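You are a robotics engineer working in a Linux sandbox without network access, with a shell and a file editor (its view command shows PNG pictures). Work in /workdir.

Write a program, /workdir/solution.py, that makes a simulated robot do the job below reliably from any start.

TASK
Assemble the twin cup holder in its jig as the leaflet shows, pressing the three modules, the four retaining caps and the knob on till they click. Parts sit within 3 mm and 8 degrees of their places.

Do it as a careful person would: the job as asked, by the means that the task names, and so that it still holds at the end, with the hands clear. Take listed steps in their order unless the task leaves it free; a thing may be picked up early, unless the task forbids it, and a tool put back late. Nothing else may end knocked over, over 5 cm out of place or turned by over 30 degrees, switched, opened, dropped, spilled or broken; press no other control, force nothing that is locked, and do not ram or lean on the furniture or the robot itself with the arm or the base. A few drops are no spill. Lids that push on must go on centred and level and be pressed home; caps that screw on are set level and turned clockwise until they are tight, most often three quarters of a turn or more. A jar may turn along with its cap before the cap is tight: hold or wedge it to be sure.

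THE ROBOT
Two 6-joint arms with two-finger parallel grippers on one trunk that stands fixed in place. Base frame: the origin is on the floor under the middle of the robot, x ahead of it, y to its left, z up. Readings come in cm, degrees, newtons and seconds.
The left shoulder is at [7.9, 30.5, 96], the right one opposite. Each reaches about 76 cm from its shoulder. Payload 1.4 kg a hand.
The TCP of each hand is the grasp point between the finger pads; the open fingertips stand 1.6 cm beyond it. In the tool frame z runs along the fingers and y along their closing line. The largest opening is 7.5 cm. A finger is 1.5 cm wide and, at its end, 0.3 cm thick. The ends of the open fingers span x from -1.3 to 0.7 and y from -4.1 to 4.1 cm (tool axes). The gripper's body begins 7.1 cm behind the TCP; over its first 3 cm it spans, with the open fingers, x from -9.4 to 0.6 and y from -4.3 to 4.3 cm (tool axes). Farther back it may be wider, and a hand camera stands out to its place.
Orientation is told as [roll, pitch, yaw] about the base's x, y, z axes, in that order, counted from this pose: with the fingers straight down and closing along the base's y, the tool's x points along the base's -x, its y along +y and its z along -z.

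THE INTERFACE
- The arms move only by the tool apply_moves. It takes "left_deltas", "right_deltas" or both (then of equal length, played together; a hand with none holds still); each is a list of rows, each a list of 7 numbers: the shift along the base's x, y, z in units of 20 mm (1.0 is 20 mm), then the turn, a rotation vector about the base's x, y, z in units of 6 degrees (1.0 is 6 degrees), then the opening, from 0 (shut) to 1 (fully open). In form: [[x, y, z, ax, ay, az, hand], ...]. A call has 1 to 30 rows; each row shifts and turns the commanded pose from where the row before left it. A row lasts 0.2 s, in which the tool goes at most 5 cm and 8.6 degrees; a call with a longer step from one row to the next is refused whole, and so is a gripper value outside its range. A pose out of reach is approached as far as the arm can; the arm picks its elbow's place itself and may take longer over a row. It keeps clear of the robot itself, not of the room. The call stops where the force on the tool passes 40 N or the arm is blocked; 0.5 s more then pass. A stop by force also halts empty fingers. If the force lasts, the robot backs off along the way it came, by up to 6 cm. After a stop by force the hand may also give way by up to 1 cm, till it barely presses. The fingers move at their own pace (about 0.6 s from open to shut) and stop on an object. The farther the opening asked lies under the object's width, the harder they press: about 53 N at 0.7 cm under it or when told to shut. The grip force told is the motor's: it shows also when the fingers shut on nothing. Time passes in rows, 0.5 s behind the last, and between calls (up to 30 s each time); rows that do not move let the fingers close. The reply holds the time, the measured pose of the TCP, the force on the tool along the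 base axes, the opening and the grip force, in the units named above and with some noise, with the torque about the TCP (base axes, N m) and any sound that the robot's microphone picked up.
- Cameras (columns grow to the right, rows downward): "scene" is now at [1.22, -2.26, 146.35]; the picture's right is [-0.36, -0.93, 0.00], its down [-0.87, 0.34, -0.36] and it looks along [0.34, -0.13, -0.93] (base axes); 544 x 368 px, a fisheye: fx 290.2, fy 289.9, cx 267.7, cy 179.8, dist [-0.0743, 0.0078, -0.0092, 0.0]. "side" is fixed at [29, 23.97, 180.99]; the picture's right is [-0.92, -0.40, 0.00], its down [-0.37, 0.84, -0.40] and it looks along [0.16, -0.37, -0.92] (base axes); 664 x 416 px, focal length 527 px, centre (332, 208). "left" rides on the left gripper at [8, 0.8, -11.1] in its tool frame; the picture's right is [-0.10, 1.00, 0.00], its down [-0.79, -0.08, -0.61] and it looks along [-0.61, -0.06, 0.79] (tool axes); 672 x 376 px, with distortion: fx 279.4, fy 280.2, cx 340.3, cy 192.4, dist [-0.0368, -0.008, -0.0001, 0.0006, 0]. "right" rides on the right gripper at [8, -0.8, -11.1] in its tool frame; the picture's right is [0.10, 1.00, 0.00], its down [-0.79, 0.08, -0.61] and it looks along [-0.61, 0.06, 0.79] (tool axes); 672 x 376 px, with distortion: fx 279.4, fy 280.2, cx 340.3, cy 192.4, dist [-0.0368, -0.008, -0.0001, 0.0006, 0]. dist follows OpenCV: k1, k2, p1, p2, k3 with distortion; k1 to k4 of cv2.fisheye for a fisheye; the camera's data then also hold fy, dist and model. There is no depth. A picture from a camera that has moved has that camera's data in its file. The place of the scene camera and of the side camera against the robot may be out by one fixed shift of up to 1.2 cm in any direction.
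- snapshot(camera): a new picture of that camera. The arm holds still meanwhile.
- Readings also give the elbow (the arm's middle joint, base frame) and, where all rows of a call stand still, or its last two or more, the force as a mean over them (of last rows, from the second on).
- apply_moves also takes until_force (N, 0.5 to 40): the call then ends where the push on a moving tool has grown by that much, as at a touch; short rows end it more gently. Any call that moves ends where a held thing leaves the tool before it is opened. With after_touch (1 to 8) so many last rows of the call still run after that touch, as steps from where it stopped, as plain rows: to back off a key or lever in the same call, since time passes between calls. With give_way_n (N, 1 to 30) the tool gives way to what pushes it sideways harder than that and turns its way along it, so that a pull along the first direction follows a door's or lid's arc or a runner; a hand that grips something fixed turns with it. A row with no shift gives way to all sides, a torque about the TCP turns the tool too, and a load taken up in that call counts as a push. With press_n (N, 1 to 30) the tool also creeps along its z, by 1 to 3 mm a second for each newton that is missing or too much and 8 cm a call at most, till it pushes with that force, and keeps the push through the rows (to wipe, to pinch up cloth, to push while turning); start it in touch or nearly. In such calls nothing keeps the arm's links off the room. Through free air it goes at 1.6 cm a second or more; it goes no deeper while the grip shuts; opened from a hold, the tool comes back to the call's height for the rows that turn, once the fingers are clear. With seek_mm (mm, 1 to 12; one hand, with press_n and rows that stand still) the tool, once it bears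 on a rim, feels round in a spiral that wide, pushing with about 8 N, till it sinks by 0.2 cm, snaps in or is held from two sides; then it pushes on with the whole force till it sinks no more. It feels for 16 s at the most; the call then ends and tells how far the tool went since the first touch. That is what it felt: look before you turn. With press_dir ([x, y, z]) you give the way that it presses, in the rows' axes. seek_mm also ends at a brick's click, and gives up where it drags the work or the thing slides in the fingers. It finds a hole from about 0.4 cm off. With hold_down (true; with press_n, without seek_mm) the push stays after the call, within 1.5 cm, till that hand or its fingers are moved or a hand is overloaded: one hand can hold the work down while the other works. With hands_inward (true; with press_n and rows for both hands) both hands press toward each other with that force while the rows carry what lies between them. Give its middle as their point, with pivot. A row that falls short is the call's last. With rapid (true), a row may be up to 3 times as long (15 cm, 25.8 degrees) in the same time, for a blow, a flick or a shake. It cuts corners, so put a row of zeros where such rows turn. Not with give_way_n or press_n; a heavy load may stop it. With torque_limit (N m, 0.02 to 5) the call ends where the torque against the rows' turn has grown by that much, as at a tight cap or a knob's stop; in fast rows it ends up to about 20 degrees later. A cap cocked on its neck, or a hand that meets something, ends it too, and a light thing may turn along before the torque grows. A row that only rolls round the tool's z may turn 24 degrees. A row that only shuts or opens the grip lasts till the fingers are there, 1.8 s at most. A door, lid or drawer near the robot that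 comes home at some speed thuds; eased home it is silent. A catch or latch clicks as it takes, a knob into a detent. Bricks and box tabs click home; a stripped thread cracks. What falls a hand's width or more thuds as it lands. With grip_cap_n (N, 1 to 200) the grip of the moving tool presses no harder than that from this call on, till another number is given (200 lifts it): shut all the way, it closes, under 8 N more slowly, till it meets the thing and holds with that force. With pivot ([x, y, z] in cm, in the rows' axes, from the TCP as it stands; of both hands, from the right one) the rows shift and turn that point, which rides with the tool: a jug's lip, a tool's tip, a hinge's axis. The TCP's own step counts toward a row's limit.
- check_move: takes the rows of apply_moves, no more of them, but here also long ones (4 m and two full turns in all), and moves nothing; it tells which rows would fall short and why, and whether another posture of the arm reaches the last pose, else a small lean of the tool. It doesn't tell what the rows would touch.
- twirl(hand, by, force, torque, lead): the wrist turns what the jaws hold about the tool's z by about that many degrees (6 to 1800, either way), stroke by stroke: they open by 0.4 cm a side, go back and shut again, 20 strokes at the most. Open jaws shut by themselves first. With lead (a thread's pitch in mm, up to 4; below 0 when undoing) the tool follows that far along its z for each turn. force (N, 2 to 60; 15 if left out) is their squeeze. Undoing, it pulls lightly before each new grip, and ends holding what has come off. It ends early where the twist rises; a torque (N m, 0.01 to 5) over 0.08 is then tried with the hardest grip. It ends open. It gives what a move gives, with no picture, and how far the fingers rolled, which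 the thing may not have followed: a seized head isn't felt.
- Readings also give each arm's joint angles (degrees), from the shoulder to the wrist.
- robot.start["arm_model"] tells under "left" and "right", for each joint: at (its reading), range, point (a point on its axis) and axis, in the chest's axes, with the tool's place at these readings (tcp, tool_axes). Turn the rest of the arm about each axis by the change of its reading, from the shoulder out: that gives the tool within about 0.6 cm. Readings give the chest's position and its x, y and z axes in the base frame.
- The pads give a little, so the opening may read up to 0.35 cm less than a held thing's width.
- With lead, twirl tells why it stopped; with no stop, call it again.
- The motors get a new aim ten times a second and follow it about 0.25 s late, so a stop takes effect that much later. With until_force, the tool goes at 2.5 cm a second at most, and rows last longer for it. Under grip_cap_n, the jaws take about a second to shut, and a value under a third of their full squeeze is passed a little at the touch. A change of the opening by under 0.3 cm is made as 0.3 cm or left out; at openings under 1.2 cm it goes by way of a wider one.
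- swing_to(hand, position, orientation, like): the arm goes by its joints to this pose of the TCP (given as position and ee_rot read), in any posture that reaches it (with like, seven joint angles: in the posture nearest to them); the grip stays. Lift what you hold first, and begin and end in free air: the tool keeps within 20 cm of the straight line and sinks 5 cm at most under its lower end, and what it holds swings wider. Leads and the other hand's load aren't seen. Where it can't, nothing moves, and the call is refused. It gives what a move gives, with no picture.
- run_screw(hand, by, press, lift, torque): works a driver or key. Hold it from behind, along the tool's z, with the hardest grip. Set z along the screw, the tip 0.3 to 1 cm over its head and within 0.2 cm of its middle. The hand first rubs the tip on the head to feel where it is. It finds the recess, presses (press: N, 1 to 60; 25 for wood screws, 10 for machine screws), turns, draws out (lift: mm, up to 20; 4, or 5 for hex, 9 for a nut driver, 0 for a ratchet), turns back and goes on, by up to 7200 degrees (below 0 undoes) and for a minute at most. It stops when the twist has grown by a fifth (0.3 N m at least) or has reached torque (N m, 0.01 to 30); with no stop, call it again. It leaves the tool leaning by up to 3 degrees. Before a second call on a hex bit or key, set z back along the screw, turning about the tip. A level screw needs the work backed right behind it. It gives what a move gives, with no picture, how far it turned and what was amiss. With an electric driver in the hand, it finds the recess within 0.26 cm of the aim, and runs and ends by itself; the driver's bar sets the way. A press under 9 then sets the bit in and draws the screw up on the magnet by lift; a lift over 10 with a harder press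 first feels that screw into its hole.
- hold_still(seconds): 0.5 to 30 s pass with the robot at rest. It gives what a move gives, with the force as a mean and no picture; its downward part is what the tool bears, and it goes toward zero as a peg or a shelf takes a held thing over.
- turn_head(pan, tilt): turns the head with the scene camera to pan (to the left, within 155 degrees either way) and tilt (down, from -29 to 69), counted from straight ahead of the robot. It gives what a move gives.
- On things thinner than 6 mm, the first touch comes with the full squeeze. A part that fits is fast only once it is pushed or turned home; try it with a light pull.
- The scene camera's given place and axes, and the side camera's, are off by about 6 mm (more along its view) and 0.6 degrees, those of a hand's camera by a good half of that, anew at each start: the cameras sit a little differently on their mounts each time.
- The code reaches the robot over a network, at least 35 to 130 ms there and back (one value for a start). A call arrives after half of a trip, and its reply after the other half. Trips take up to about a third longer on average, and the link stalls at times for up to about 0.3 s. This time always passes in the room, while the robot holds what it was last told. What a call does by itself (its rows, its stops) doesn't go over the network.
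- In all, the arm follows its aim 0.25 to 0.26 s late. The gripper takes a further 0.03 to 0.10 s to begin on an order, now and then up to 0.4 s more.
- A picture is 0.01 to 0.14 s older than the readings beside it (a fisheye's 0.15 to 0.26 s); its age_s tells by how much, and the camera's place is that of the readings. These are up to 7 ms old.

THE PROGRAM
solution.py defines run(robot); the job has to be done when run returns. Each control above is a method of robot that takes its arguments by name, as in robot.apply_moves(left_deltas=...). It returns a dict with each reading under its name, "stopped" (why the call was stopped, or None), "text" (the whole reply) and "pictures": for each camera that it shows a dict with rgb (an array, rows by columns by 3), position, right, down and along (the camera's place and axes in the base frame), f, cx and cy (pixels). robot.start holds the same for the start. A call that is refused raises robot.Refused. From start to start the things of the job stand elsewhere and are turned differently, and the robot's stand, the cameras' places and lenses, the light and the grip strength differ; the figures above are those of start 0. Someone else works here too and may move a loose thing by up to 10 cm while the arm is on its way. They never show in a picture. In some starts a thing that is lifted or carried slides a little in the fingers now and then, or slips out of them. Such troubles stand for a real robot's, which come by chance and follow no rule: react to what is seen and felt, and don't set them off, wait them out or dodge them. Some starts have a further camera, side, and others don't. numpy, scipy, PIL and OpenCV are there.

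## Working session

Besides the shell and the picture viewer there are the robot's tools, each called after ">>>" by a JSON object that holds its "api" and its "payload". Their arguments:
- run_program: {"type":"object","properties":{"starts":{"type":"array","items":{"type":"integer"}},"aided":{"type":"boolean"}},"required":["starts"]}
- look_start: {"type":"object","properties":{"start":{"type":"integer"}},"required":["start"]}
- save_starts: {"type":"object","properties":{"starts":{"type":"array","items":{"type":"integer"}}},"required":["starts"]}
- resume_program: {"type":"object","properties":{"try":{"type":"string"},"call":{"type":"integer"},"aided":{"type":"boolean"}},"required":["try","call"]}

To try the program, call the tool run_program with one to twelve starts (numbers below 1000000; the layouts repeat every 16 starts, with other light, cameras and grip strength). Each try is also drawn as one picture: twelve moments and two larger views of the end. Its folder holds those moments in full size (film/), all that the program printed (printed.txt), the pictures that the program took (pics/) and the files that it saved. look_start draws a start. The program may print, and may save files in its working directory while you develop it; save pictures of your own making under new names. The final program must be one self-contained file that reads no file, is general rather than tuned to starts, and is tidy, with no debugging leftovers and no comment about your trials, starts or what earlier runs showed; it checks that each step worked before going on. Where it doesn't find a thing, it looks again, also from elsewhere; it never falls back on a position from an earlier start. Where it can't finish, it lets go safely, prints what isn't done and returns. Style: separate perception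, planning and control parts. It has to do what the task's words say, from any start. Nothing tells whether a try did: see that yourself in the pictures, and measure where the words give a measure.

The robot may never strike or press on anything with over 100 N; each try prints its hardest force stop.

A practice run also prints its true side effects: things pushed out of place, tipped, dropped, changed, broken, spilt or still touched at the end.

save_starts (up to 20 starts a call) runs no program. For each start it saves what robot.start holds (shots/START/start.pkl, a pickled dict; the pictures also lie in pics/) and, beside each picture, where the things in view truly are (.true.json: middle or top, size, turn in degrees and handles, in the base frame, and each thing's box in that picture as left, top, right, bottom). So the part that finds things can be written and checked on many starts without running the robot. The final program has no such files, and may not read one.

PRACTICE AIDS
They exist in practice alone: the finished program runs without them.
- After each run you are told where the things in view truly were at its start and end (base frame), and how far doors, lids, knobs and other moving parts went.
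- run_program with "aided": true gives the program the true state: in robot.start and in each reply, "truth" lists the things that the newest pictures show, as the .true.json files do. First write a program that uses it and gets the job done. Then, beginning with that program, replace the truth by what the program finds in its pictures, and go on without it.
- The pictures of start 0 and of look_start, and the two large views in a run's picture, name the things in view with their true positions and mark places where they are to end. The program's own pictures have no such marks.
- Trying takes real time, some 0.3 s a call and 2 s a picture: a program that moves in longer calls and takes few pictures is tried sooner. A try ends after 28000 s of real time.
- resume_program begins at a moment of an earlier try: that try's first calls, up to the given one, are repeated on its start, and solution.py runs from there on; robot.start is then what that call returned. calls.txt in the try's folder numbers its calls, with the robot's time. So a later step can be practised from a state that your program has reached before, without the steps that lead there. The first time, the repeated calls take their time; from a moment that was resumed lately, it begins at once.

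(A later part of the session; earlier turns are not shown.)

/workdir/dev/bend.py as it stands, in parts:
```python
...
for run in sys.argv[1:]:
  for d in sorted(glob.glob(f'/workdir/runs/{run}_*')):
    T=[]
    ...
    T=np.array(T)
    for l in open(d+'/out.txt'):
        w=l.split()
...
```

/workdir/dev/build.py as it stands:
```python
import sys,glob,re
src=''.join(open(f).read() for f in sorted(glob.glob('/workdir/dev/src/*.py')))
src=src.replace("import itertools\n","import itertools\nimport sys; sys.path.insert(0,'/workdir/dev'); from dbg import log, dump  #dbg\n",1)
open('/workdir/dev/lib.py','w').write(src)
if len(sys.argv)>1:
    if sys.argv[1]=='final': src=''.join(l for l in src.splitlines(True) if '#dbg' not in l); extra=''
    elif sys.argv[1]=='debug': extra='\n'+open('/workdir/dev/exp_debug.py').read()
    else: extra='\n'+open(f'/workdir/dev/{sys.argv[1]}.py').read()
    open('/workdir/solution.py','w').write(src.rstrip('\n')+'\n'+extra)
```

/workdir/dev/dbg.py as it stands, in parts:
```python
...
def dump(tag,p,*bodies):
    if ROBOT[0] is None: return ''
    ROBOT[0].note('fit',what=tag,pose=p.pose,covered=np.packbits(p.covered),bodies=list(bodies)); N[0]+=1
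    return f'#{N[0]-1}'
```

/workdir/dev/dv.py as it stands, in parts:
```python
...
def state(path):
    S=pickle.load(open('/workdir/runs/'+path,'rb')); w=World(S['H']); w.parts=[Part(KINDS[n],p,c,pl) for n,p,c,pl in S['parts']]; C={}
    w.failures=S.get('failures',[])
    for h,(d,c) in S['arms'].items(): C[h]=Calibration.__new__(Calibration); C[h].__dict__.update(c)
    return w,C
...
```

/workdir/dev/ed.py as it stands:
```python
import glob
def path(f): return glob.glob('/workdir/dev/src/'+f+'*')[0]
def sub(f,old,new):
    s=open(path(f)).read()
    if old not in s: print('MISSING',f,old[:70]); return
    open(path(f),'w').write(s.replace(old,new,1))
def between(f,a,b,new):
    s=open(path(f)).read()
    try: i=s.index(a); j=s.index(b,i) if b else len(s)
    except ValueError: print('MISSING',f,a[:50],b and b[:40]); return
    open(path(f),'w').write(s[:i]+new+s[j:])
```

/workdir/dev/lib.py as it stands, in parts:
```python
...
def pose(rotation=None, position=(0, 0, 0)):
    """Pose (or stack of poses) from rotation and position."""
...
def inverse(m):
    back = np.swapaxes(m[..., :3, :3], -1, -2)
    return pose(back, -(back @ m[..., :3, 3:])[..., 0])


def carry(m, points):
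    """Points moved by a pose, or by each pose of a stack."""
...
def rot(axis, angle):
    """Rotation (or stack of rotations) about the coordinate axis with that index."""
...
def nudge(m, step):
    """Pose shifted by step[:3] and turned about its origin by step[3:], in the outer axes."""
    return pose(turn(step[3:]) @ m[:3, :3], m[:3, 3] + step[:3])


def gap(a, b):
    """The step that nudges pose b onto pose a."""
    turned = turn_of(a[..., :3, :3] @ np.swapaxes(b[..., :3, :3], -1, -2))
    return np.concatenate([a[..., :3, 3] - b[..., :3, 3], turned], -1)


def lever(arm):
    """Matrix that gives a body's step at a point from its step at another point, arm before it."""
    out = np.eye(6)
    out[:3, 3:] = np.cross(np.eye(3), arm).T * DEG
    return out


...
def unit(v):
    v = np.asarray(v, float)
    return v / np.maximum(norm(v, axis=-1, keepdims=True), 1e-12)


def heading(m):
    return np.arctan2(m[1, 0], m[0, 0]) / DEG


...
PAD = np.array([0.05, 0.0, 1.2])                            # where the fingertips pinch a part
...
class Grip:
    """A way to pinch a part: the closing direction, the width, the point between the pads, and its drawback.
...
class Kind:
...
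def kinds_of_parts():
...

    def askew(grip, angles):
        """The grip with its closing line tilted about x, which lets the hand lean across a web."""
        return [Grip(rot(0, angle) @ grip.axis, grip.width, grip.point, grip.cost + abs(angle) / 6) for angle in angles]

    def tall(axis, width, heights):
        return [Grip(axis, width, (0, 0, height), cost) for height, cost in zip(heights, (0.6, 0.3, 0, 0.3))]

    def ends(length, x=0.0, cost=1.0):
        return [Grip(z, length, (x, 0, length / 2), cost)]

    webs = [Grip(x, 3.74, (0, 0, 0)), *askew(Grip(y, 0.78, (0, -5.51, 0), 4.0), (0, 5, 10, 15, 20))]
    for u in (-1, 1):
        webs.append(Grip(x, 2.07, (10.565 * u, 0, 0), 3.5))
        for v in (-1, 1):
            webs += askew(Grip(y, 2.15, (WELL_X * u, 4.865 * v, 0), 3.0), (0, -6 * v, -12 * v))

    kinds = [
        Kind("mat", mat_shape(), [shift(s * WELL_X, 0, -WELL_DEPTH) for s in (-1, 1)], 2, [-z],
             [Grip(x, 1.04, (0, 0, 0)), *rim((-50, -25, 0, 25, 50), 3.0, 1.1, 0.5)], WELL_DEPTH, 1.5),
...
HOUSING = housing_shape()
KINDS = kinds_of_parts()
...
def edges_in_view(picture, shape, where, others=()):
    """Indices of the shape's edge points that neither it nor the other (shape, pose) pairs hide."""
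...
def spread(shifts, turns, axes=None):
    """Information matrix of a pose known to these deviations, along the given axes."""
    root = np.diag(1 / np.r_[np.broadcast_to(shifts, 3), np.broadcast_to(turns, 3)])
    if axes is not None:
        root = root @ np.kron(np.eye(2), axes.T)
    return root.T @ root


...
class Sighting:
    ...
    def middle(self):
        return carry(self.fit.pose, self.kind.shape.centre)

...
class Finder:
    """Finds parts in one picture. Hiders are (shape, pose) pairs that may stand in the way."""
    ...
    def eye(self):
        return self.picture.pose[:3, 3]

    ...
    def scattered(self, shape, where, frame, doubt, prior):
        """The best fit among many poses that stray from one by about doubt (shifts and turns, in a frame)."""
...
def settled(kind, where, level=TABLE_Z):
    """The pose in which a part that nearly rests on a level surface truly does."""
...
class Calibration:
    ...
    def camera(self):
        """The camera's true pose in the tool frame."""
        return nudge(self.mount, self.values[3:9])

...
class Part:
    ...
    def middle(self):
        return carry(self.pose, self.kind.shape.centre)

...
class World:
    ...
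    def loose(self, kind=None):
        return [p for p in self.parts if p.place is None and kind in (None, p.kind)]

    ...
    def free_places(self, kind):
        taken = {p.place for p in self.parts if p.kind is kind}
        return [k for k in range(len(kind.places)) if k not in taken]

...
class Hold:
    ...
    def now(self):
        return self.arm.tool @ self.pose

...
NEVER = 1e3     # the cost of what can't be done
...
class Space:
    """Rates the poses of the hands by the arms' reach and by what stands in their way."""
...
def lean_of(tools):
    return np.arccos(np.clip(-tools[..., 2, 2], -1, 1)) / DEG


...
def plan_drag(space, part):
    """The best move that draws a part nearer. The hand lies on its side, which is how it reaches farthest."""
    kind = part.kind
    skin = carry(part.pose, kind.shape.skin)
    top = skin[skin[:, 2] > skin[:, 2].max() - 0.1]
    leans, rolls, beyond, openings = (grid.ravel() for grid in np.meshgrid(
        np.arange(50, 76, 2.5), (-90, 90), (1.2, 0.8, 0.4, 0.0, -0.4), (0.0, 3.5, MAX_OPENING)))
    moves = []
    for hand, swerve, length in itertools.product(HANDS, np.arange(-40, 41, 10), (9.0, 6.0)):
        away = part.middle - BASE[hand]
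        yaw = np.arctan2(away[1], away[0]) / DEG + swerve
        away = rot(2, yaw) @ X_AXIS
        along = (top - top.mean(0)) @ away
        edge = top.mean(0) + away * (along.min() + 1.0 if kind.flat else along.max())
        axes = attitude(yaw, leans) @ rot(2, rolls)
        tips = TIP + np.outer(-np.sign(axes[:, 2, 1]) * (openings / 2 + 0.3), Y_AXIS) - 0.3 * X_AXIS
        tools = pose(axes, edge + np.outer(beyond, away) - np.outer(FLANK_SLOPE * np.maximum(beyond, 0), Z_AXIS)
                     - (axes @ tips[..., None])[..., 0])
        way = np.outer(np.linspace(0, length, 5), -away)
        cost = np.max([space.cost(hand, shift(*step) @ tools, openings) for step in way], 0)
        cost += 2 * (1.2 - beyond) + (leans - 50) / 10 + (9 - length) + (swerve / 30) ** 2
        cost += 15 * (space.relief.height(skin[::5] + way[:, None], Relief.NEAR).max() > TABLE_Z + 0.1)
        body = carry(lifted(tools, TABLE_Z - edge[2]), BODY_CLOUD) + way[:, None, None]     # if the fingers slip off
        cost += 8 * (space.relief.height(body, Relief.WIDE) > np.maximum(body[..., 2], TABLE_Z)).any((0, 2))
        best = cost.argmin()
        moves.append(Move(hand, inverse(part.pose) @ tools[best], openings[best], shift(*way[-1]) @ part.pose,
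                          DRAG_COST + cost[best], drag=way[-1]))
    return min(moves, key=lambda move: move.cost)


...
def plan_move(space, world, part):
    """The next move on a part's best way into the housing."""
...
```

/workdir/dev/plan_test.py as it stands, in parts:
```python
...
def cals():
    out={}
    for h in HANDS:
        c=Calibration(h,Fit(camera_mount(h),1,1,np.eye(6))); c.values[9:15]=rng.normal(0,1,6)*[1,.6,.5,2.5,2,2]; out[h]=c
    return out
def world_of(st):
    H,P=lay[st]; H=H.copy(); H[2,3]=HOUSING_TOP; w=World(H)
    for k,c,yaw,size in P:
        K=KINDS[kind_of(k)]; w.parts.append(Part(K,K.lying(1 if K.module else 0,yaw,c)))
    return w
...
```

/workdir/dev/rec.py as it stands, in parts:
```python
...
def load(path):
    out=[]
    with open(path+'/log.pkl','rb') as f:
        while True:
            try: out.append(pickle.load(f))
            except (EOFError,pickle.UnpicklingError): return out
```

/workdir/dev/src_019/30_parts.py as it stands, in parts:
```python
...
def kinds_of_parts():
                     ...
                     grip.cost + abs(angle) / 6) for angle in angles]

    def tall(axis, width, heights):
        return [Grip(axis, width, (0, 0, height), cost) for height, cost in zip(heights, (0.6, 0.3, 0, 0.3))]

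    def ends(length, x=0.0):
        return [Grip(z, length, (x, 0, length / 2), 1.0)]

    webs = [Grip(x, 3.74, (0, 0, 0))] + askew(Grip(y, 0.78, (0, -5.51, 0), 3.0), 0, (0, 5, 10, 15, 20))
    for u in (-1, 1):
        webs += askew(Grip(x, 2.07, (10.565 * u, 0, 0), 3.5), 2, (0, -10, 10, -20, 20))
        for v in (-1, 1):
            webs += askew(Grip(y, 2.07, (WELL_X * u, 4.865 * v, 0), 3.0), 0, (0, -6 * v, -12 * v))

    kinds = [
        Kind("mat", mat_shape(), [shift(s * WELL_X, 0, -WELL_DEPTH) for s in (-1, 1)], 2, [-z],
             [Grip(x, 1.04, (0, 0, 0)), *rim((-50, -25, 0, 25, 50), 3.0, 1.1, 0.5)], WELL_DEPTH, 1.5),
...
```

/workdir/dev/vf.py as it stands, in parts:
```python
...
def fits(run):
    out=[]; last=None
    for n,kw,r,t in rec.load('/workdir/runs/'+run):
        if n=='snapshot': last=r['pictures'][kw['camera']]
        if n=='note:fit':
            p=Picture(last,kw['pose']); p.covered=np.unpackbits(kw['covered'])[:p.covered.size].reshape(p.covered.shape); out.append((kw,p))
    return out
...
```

View /tmp/a.png

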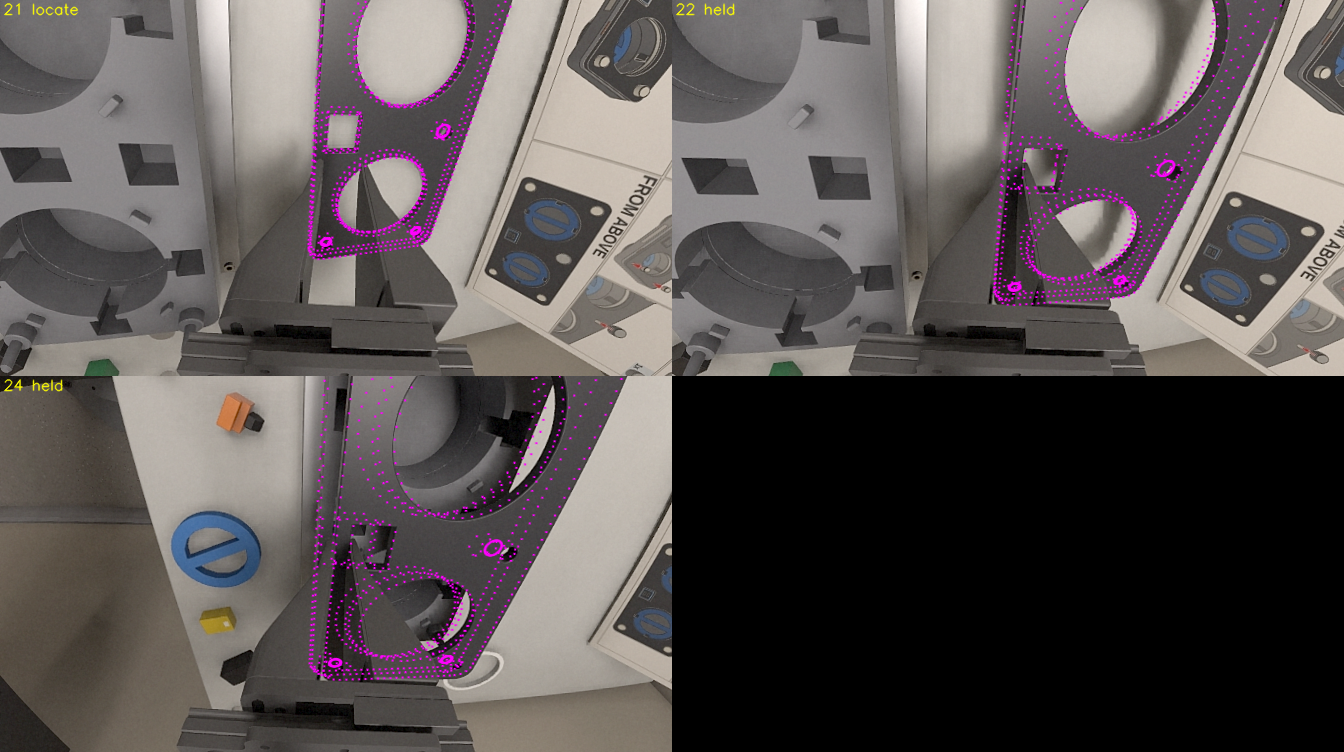

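```bash
cd /workdir/dev; cat > hd.py <<'E'
"""hd.py RUN...: collects all looks at held bezels into hd.pkl"""
from vf import *
import glob,re
out=[]
for run in sys.argv[1:]:
  for d in sorted(glob.glob(f'/workdir/runs/{run}_*')):
    name=d.split('/')[-1]; F=None; prev=''; kind=None
    for l in open(d+'/out.txt'):
        w=l.replace('[','').replace(']','').split()
        if len(w)<2: continue
        if w[1]=='plan': kind=w[2]; hand=w[3]; pad=w[-3:]
        if w[1]=='STATE': cur=w[2]
        if w[1]=='held' and kind=='bezel':
            F=F or fits(name); kw,p=F[int(w[2][1:])]; W,C=state(f'{name}/state_{cur}.pkl'); tool=p.pose@inverse(C[hand].camera())
            found=inverse(tool)@kw['bodies'][0][1]; step=np.array(w[5:11],float); init=nudge(found,-step)
            out.append(dict(name=name[:3]+'/'+name[9:]+w[2],first=prev=='grip',pad=pad,pic=p,tool=tool,init=init,sup=float(w[3]),H=W.housing))
        if w[1] in('grip','held'): prev=w[1]
pickle.dump(out,open('hd.pkl','wb')); print(len(out))
E
python hd.py 020 021; cat > /tmp/t.py <<'E'
from vf import *
D=pickle.load(open('hd.pkl','rb')); kind=KINDS['bezel']; ims=[]
for d in D:
    if d['sup']>.6 and '021/27' not in d['name']: continue
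    tool=d['tool']; now=tool@d['init']; finder=Finder(d['pic'],[(HOUSING,d['H'])]); pinch=carry(tool,PAD); y=tool[:3,1]; up=now[:3,2]
    frame=pose(np.array([unit(np.cross(y,up)),y,up]).T,pinch); about=lever(pinch-now[:3,3]); prior=about.T@spread((.4,.05,.4),(4,5,4),tool[:3,:3])@about
    out=[]
    for doubt in ([.5,.05,.12,4,4,1.3],[.5,.1,.25,4,4,2]):
        f=finder.scattered(kind.shape,now,frame,np.array(doubt),prior); g=gap(inverse(frame)@f.pose@inverse(now)@frame,np.eye(4))
        out.append(f'{f.support:.2f}/{f.count} {np.round(g,1)}')
    print(d['name'],'F'*d['first'],*d['pad'][:2],d['sup'],len(edges_in_view(d['pic'],kind.shape,now,finder.hiders)),*out)
E
python - < /tmp/t.py; awk '$1>150' /workdir/runs/021_start18/out.txt | grep -A200 "plan bezel" | grep -v "trim\|cand\|anchor" | cut -c1-120 | head -50
```

```text
87
020/17#312  5.70 -4.87 0.6 392 0.71/390 [ 0.   0.  -0.  -3.9  1.1  0.4] 0.71/390 [ 0.   0.  -0.  -3.8  1.2  0.5]
020/17#321 F .00 .00 0.58 720 0.62/718 [-0.  -0.   0.   0.5 -0.1  0.1] 0.62/720 [-0.  -0.   0.   0.5 -0.1  0.1]
020/17#323  .00 .00 0.59 717 0.64/719 [-0.  -0.   0.   0.5 -0.2  0.4] 0.64/720 [-0.  -0.   0.   0.5 -0.2  0.4]
020/17#327  .00 .00 0.6 700 0.63/702 [-0.   0.   0.   0.4 -0.1  0.3] 0.61/699 [-0.   0.   0.   0.4 -0.   0.1]
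020/18#281 F 10.56 .00 0.2 656 0.67/653 [ 0.1  0.  -0.1 -1.7  0.1  3. ] 0.67/642 [ 0.  -0.1 -0.  -1.7  0.2  3. ]
020/19#250 F -10.56 .00 0.3 406 0.75/388 [-0.4  0.   0.   1.7  0.1 -1.8] 0.76/385 [-0.4  0.1  0.1  1.7  0.1 -1.6]
020/20#307 F -10.56 .00 0.34 583 0.68/578 [-0.1 -0.  -0.1  0.1  0.2  1.5] 0.68/578 [-0.1 -0.  -0.2  0.1  0.2  1.5]
020/20#313 F -5.70 4.87 0.37 652 0.77/652 [-0.1 -0.   0.   1.3  0.5 -2.6] 0.77/652 [-0.1 -0.   0.   1.3  0.5 -2.6]
020/20#356 F .00 .00 0.58 838 0.61/758 [-0.2 -0.  -0.   0.5 -0.7  0.1] 0.60/759 [-0.2 -0.  -0.   0.5 -0.7  0.1]
020/20#368  -10.56 .00 0.58 669 0.59/676 [ 0.   0.  -0.  -0.4 -0.   0.1] 0.60/675 [ 0.   0.  -0.  -0.4 -0.   0.1]
020/22#270  5.70 -4.87 0.6 404 0.69/405 [ 0.1  0.  -0.  -5.4  0.6  0.7] 0.69/405 [ 0.1  0.  -0.  -5.4  0.6  0.6]
020/27#319 F .00 .00 0.42 805 0.68/874 [ 0.6  0.   0.1 -0.2 -0.2  0.3] 0.70/876 [ 0.5  0.   0.1 -0.2 -0.4  0.5]
021/17#61  .00 .00 0.6 712 0.59/711 [-0.   0.   0.  -0.4 -0.1  0.1] 0.60/711 [-0.   0.   0.  -0.4 -0.2  0.2]
021/18#44 F .00 -5.51 0.5 597 0.32/370 [ 0.3  2.7 -4.  14.5  0.3  2.2] 0.32/374 [ 0.3  2.7 -4.  14.5  0.1  2.1]
021/18#46  .00 -5.51 0.19 513 0.22/656 [ 0.2  4.5 -5.3  9.4  0.9  0.4] 0.21/659 [ 0.5  4.4 -5.3  9.8  0.4 -0.3]
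021/27#22 F .00 -5.51 0.61 433 0.25/455 [ -0.1  -1.8  -3.7 -11.4  -1.6   0.4] 0.36/455 [  0.   -1.9  -3.9 -12.9   0.4  -0.1]
021/27#24  .00 -5.51 0.82 430 0.20/364 [ -2.  -24.6 -56.   -0.6   1.1   0.3] 0.21/359 [ -1.4 -24.2 -55.9  -0.3  -0.   -0.7]
188 plan bezel right  lean 40 40 cost 30.47 place 0 .00 pad [.00 -5.51 .91]
197   locate bezel #43 A .71 1.48 .30 [.04 .02 -.13 -.02 -.08 -.12]
204  at [.13 .08 -.12 .04 -.02 .05]
205  grip .82 .78
211   slipped .23 .50
211   held #44 .50 522 [-.02 .65 -1.79 -7.33 1.06 4.39]
215   slipped .19 .23
215   held #46 .19 502 [-.12 .07 -.06 -.75 -.69 1.36]
230  set [2.60 .79 2.02 1.84 -4.71 .82]
233 SETBACK Setback('a bezel does not sit in the fingers as it should')
233 plan bezel right drag lean 67 67 cost 34.34 place None .00 pad [7.50 5.99 6.81]
236   locate bezel #47  .07 .12 1.00 [-1.63 .64 -.31 -44.28 .53 173.82]
236 SETBACK Setback('a bezel is not where it should be')
241 plan bezel left drag lean 52 52 cost 45.79 place None .00 pad [-3.23 -5.43 4.02]
250   locate bezel #49  .69 1.36 .30 [-.12 .19 -.45 .12 .12 .88]
256  on False [-.42 .39 -.68 .63 1.02 .08]
258  dragged 1.00 [-1.73 1.20 .11 -.21 -1.34 -.51] [-7.24 5.34 -.00]
259  dragged 1.00 [-2.86 1.98 .14 -.94 -1.03 .04] [-7.24 5.34 -.00]
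261  dragged 1.00 [-3.94 2.81 .15 -.60 -1.48 -.38] [-7.24 5.34 -.00]
263  dragged 1.00 [-5.08 3.74 .18 -.13 -1.66 -.70] [-7.24 5.34 -.00]
264  dragged 1.00 [-6.32 4.54 .17 -.80 -.97 .23] [-7.24 5.34 -.00]
265  dragged 1.00 [-7.06 5.12 .17 -.18 -.84 -.10] [-7.24 5.34 -.00]
272 plan bezel left drag lean 50 50 cost 47.80 place None .00 pad [-6.84 -7.64 1.21]
276   locate bezel #51  .73 1.56 .30 [.04 .02 -.26 .07 -.06 .67]
276 plan bezel left drag lean 50 50 cost 47.81 place None .00 pad [-6.95 -7.60 1.21]
278   locate bezel #52  .73 1.56 1.00 [-.04 -.09 -.19 -.02 -.07 -.09]
278 plan bezel left drag lean 50 50 cost 47.88 place None .00 pad [-6.17 -6.79 2.55]
280   locate bezel #53  .72 1.60 1.00 [-.00 -.08 -.06 -.13 -.27 -.09]
280 plan bezel left drag lean 53 53 cost 48.21 place None .00 pad [-6.22 -6.85 2.59]
283   locate bezel #54  .70 1.64 1.00 [.15 .05 .26 -.19 -.44 .13]
288  on False [-.57 .22 -1.13 .62 1.97 .26]
290  dragged 1.00 [-1.56 1.35 .00 -.29 -.65 -.62] [-6.20 6.52 -.00]
291  dragged 1.00 [-2.60 2.30 .03 -.22 -1.45 -.74] [-6.20 6.52 -.00]
293  dragged 1.00 [-3.48 3.41 .04 -.24 -1.41 -.82] [-6.20 6.52 -.00]
294  dragged 1.00 [-4.41 4.42 .04 -.46 -1.68 -1.03] [-6.20 6.52 -.00]
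296  dragged 1.00 [-5.44 5.50 .07 -.35 -1.41 -.97] [-6.20 6.52 -.00]
297  dragged 1.00 [-6.04 6.18 .04 .24 -.67 -.30] [-6.20 6.52 -.00]
303 plan bezel left drag lean 70 70 cost 48.75 place None .00 pad [-7.42 -5.07 4.50]
309   locate bezel #56  .80 1.80 .30 [.05 .20 -.36 .01 -.08 .55]
315  on False [.20 -.17 .21 -.18 -.82 -.08]
316  dragged 1.00 [-.48 1.72 .14 -.08 -1.17 .22] [-4.99 7.49 -.00]
318  dragged 1.00 [-2.00 3.07 -.58 .16 -.51 -.05] [-4.99 7.49 -.00]
320  dragged 1.00 [-3.18 4.37 -.55 .22 -.22 -.14] [-4.99 7.49 -.00]
321  dragged 1.00 [-4.29 5.75 -.53 .17 -.07 -.52] [-4.99 7.49 -.00]
323  dragged 1.00 [-5.16 7.04 -.51 .12 -.16 -.76] [-4.99 7.49 -.00]
330 plan bezel right drag lean 58 58 cost 49.19 place None .00 pad [6.62 -4.90 4.19]
338   locate bezel #58  .84 1.72 .30 [.14 -.10 -.25 -.17 .02 -.30]
344  on False [-.44 -.04 .08 -.14 .67 .02]
345  dragged 1.00 [-1.69 -1.25 -.72 .12 .10 .68] [-5.62 -7.03 -.00]
347  dragged 1.00 [-2.71 -2.78 -.72 .11 -.17 .65] [-5.62 -7.03 -.00]
```

```bash
cd /workdir/dev; grep -h "plan bezel.*\[.00 -5.51" /workdir/runs/0*/out.txt | wc -l; grep -l "plan bezel.*\[.00 -5.51" /workdir/runs/0*/out.txt; python - <<'E'
from ed import *
sub('30','''    def askew(grip, angles):
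        """The grip with its closing line tilted about x, which lets the hand lean across a web."""''','''    def askew(grip, angles):
        """The grip with its closing line tilted about x, which lets the hand lean across a web."""''')
sub('30','''webs = [Grip(x, 3.74, (0, 0, 0)), *askew(Grip(y, 0.78, (0, -5.51, 0), 4.0), (0, 5, 10, 15, 20))]''','''webs = [Grip(x, 3.74, (0, 0, 0))]''')
sub('63','''        along = (top - top.mean(0)) @ away
        edge = top.mean(0) + away * (along.min() + 1.0 if kind.flat else along.max())''','''        along, across, _ = ((top - top.mean(0)) @ rot(2, yaw)).T
        edge = top.mean(0) + away * (along[np.abs(across) < 0.4].min() + 1.0 if kind.flat else along.max())''')
E
python build.py debug; cat > bez_test.py <<'E'
from plan_test import *
for st in range(16):
    w=world_of(st); C=cals(); t0=time.time()
    for p in w.parts:
        if p.kind.name not in('bezel','cap','knob'): p.place=w.free_places(p.kind)[0]; p.pose=w.housing@p.kind.places[p.place]
    p=w.loose(KINDS['bezel'])[0]; txt=f'{p.middle[:2].round()} {heading(p.pose):.0f}'
    for n in range(6):
        m=plan_move(Space(w,C,p),w,p)
        if m.cost>=NEVER or n==5: txt+=' FAIL'; break
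        txt+=f' {"DH"[m.hooked]*(m.drag is not None)}{m.hand[0].upper()}{lean_of(p.pose@m.grasp):.0f}>{lean_of(m.goal@m.grasp):.0f}[{m.cost:.0f}]{carry(m.grasp,PAD)[:2].round()}'
        if m.place is not None: break
        p.pose=settled(p.kind,m.goal)
    print(st,f'{time.time()-t0:.0f}s',txt,flush=True)
E
python bez_test.py
```

```text
3
/workdir/runs/018_start10/out.txt
/workdir/runs/021_start18/out.txt
/workdir/runs/021_start27/out.txt
0 0s [ 67. -18.] -90 R12>12[13][ 6. -5.]
1 0s [66. -7.] -96 R19>19[15][ 6. -5.]
2 1s [70. -6.] -92 HR45>45[29][ 8. -0.] R35>35[20][11.  0.]
3 1s [ 65. -12.] -91 HR52>52[30][-8. -0.] L50>50[20][-11.   0.] R20>20[5][0. 0.]
4 0s [ 66. -11.] 75 R40>40[16][-6.  5.] R15>15[3][0. 0.]
5 1s [ 69. -12.] -86 HR38>38[23][ 9. -0.] R45>45[16][11.  0.] R15>15[3][0. 0.]
6 0s [ 66. -14.] -96 R6>6[13][ 6. -5.]
7 1s [ 70. -14.] -91 HR38>38[23][ 9. -0.] R45>45[16][11.  0.] R15>15[3][0. 0.]
8 0s [ 67. -13.] -98 R19>19[15][ 6. -5.]
9 0s [ 67. -11.] -89 R13>13[14][ 6. -5.]
10 0s [ 69. -23.] -91 R13>13[15][ 6. -5.]
11 1s [ 68. -13.] -86 HR38>38[23][ 9. -0.] R45>45[16][11.  0.] R15>15[3][0. 0.]
12 0s [ 67. -12.] -90 R13>13[14][ 6. -5.]
13 0s [65. -8.] -88 R30>30[16][11.  0.]
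14 0s [69. -8.] -77 R50>50[17][11.  0.] R20>20[4][0. 0.]
15 0s [ 67. -11.] -88 R13>13[14][ 6. -5.]
```

```bash
cd /workdir/dev; f(){ awk -v a=$2 -v b=$3 '$1>=a && $1<=b' /workdir/runs/021_start$1/out.txt | grep -v "trim\|anchor\|cand.*True" | cut -c1-${4:-135} | uniq -f1; }; f 23 163 290 | head -48; echo; f 25 183 198 | head -12;  echo; f 19 118 330 | head -20; echo; f 22 60 160 | head -24
```

```text
165 SETBACK Halted('dropped')
176   cand charger .65 1.00 [.35 -4.51 -.94] False
176   cand charger .40 1.00 [.10 -5.76 2.62] False
176   cand charger .40 1.00 [-4.77 1.02 2.06] False
176   cand charger .40 1.00 [5.55 -3.37 2.36] False
176   cand charger .39 1.00 [3.57 -.87 2.14] False
176   cand charger .25 1.00 [-7.64 .18 1.26] False
176   cand charger .20 1.00 [10.12 9.94 .91] False
176   cand charger .18 1.00 [9.16 7.50 1.81] False
176 plan charger right  lean 10 10 cost 1.35 place 0 .00 pad [.00 .00 3.50]
191   locate aloft charger #34 .94 [.19 .41 -.33 1.82 -1.51 .38]
191 plan charger right  lean 8 10 cost 1000.69 place 0 .00 pad [.00 .00 2.90]
191 SETBACK Setback('a charger lies out of reach')
194   placed #36 .09 .33 137 [.01 -.01 1.10 -.12 .74 .68]
197   placed #38 .23 .42 168 [.05 -.02 1.84 .93 -.50 .83]
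204   placed #40 .41 .62 109 [-.01 .03 -1.22 -1.06 -.84 -.54]
213  poke right .28 10.00 [.25 -.29 -.50]
214  press 10 .09 [2.7, 1.2, 7.2] 0 [.01 2.41 1.34 -.84 -.18 .06]
216   HALT stopped in row 4 (right hand): the force on the tool passed its limit at 40 N (the readings are from after the stop); the co
218   placed #43 .09 .31 72 [-.02 .02 .79 -.16 -.09 .03]
221   placed #45 .15 .32 137 [-.00 -.01 1.17 -.25 -.21 -.34]
223   placed #47 .14 .31 122 [.00 -.01 .07 .53 -.86 -.46]
229   placed #49 .39 .64 99 [-.03 -.02 -1.45 .90 -1.09 .59]
241  poke right .28 10.00 [.08 -.37 -.43]
242  press 10 -.78 [-1.1, -1.2, 1.8] 0 [.03 1.78 -.01 -.61 -.12 .13]
243   HALT stopped in row 3 (right hand): the force on the tool passed its limit at 40 N (the readings are from after the stop); the co
246   placed #52 .09 .30 73 [-.01 .01 .99 -.33 -.57 -.15]
248   placed #54 .17 .36 143 [.01 -.00 1.43 .22 .70 -.10]
252   placed #56 .27 .45 113 [-.00 -.03 -.44 .75 -.10 -.73]
259   placed #58 .47 .71 112 [-.05 -.01 -1.60 .65 -.76 -.37]
259 DONE charger
259 STATE 142 cpu 48.83 MB 327
259 plan grip finger right  lean 15 15 cost 1.94 place 2 1.00 pad [.00 .00 1.75]
266   locate grip finger #59  .79 .35 .30 [-.35 .69 -.09 .49 .55 -1.60]
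270  at [-.07 -.04 -.04 -.11 .24 .14]
271  grip 1.71 1.80
272   slipped .70 .49
272   held #60 .70 33 [-.07 .04 -.05 -.03 -.07 .02]
277   slipped .61 .49
277   held #62 .61 33 [-.05 .02 -.03 -.01 -.08 .01]
278   slipped .64 .51
278   held #64 .64 33 [.03 -.01 .02 .00 -.07 -.00]
281   held #66 .79 33 [.00 -.01 .01 -.01 -.08 .00]
284   held #68 .82 33 [-.00 -.00 .00 -.00 -.02 .00]

185 SETBACK Halted('dropped')
197   cand cap .67 1.00 [5.64 -2.48 -3.30] False
197   cand cap .62 1.00 [-.60 -11.63 .88] False
197   cand cap .61 1.00 [-3.65 1.27 -3.41] False
197   cand cap .58 1.00 [5.31 .45 2.28] False
197   cand cap .58 1.00 [.51 -3.77 2.63] False
197   cand cap .57 1.00 [9.13 -.15 -3.29] False
197   cand cap .56 1.00 [-8.70 1.73 -3.31] False
197   cand cap .56 1.00 [2.49 .80 -3.64] False
197   cand cap .56 1.00 [-7.29 2.82 -4.15] False
197   cand cap .56 1.00 [4.39 .27 -3.86] False
197   cand cap .55 1.00 [-6.08 1.58 2.24] False

120 SETBACK Halted('dropped')
130   cand mat .40 1.00 [-6.54 -.07 -2.17] False
130   cand mat .34 1.00 [-8.89 -.21 -4.42] False
203   cand mat .43 1.00 [-6.88 .02 -2.48] False
270   cand mat .40 1.00 [-6.51 -.17 -2.04] False
270 plan mat left  lean 0 0 cost 9.63 place None .00 pad [.00 .00 .46]
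286   locate mat #61  .93 1.00 .30 [.07 .14 .09 .17 .33 -.02]
291  at [.25 .00 .09 -.05 -.37 .19]
292  grip .88 1.04
294   held #62 .90 218 [-.00 .04 .01 -.07 .59 .05]
300  set [-.12 -.18 .15 -.21 .28 -.29]
303 plan mat right  lean 10 10 cost 3.08 place 1 1.00 pad [.00 .00 .55]
310   locate mat #63  .87 1.00 .30 [-.04 .36 .31 .17 .20 .39]
316  at [-.01 -.00 .03 .11 .04 .01]
316  grip .88 1.04
318   held #64 .78 225 [-.00 .04 -.04 .00 -.56 .49]
323   held #66 .75 224 [.01 .02 -.03 -.09 -.09 .01]
325   slipped .69 .74
325   held #68 .69 225 [-.01 -.01 -.03 .31 -.36 .37]
325  hover [.00 -.01 .72]

69   cand bezel .85 1.92 [1.51 15.65 -5.70] False
69   cand ring .97 1.00 [-19.26 13.34 -5.62] False
69   cand ring .90 1.00 [26.45 17.34 -5.74] False
69   cand ring .26 1.00 [-21.66 -10.65 -6.32] False
69   cand mat .93 1.00 [-21.92 -10.99 -5.38] False
69   cand mat .92 1.00 [-34.17 3.45 -5.46] False
69   cand dimmer .81 .38 [24.58 1.08 -5.28] False
69   cand charger .89 .00 [-2.37 -10.77 -5.34] False
69   cand grip finger .86 .53 [-26.31 4.32 -4.85] False
69   cand grip finger .86 .47 [-19.52 -2.50 -5.02] False
69   cand grip finger .83 .47 [-37.20 -5.70 -4.95] False
69   cand grip finger .79 .39 [-29.09 22.33 -5.06] False
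69   cand grip finger .76 .44 [-41.94 6.50 -4.92] False
69   cand grip finger .71 .11 [-28.92 29.29 -5.03] False
69   cand lamp .67 .57 [18.93 -8.78 -5.43] False
69   cand knob .77 1.00 [13.98 -12.65 -5.40] False
69   cand knob .47 1.00 [-11.88 5.18 -5.24] False
69   cand knob .41 1.00 [20.63 26.35 -5.25] False
69   cand knob .36 1.00 [17.28 27.99 -5.31] False
69   cand knob .34 1.00 [-22.90 -9.94 -5.29] False
69   cand knob .33 1.00 [18.69 2.32 -5.36] False
69   cand knob .32 1.00 [-11.63 -6.91 -5.27] False
69   cand knob .30 1.00 [14.47 -.87 -5.26] False
69   cand knob .29 1.00 [10.79 28.73 -5.32] False
```

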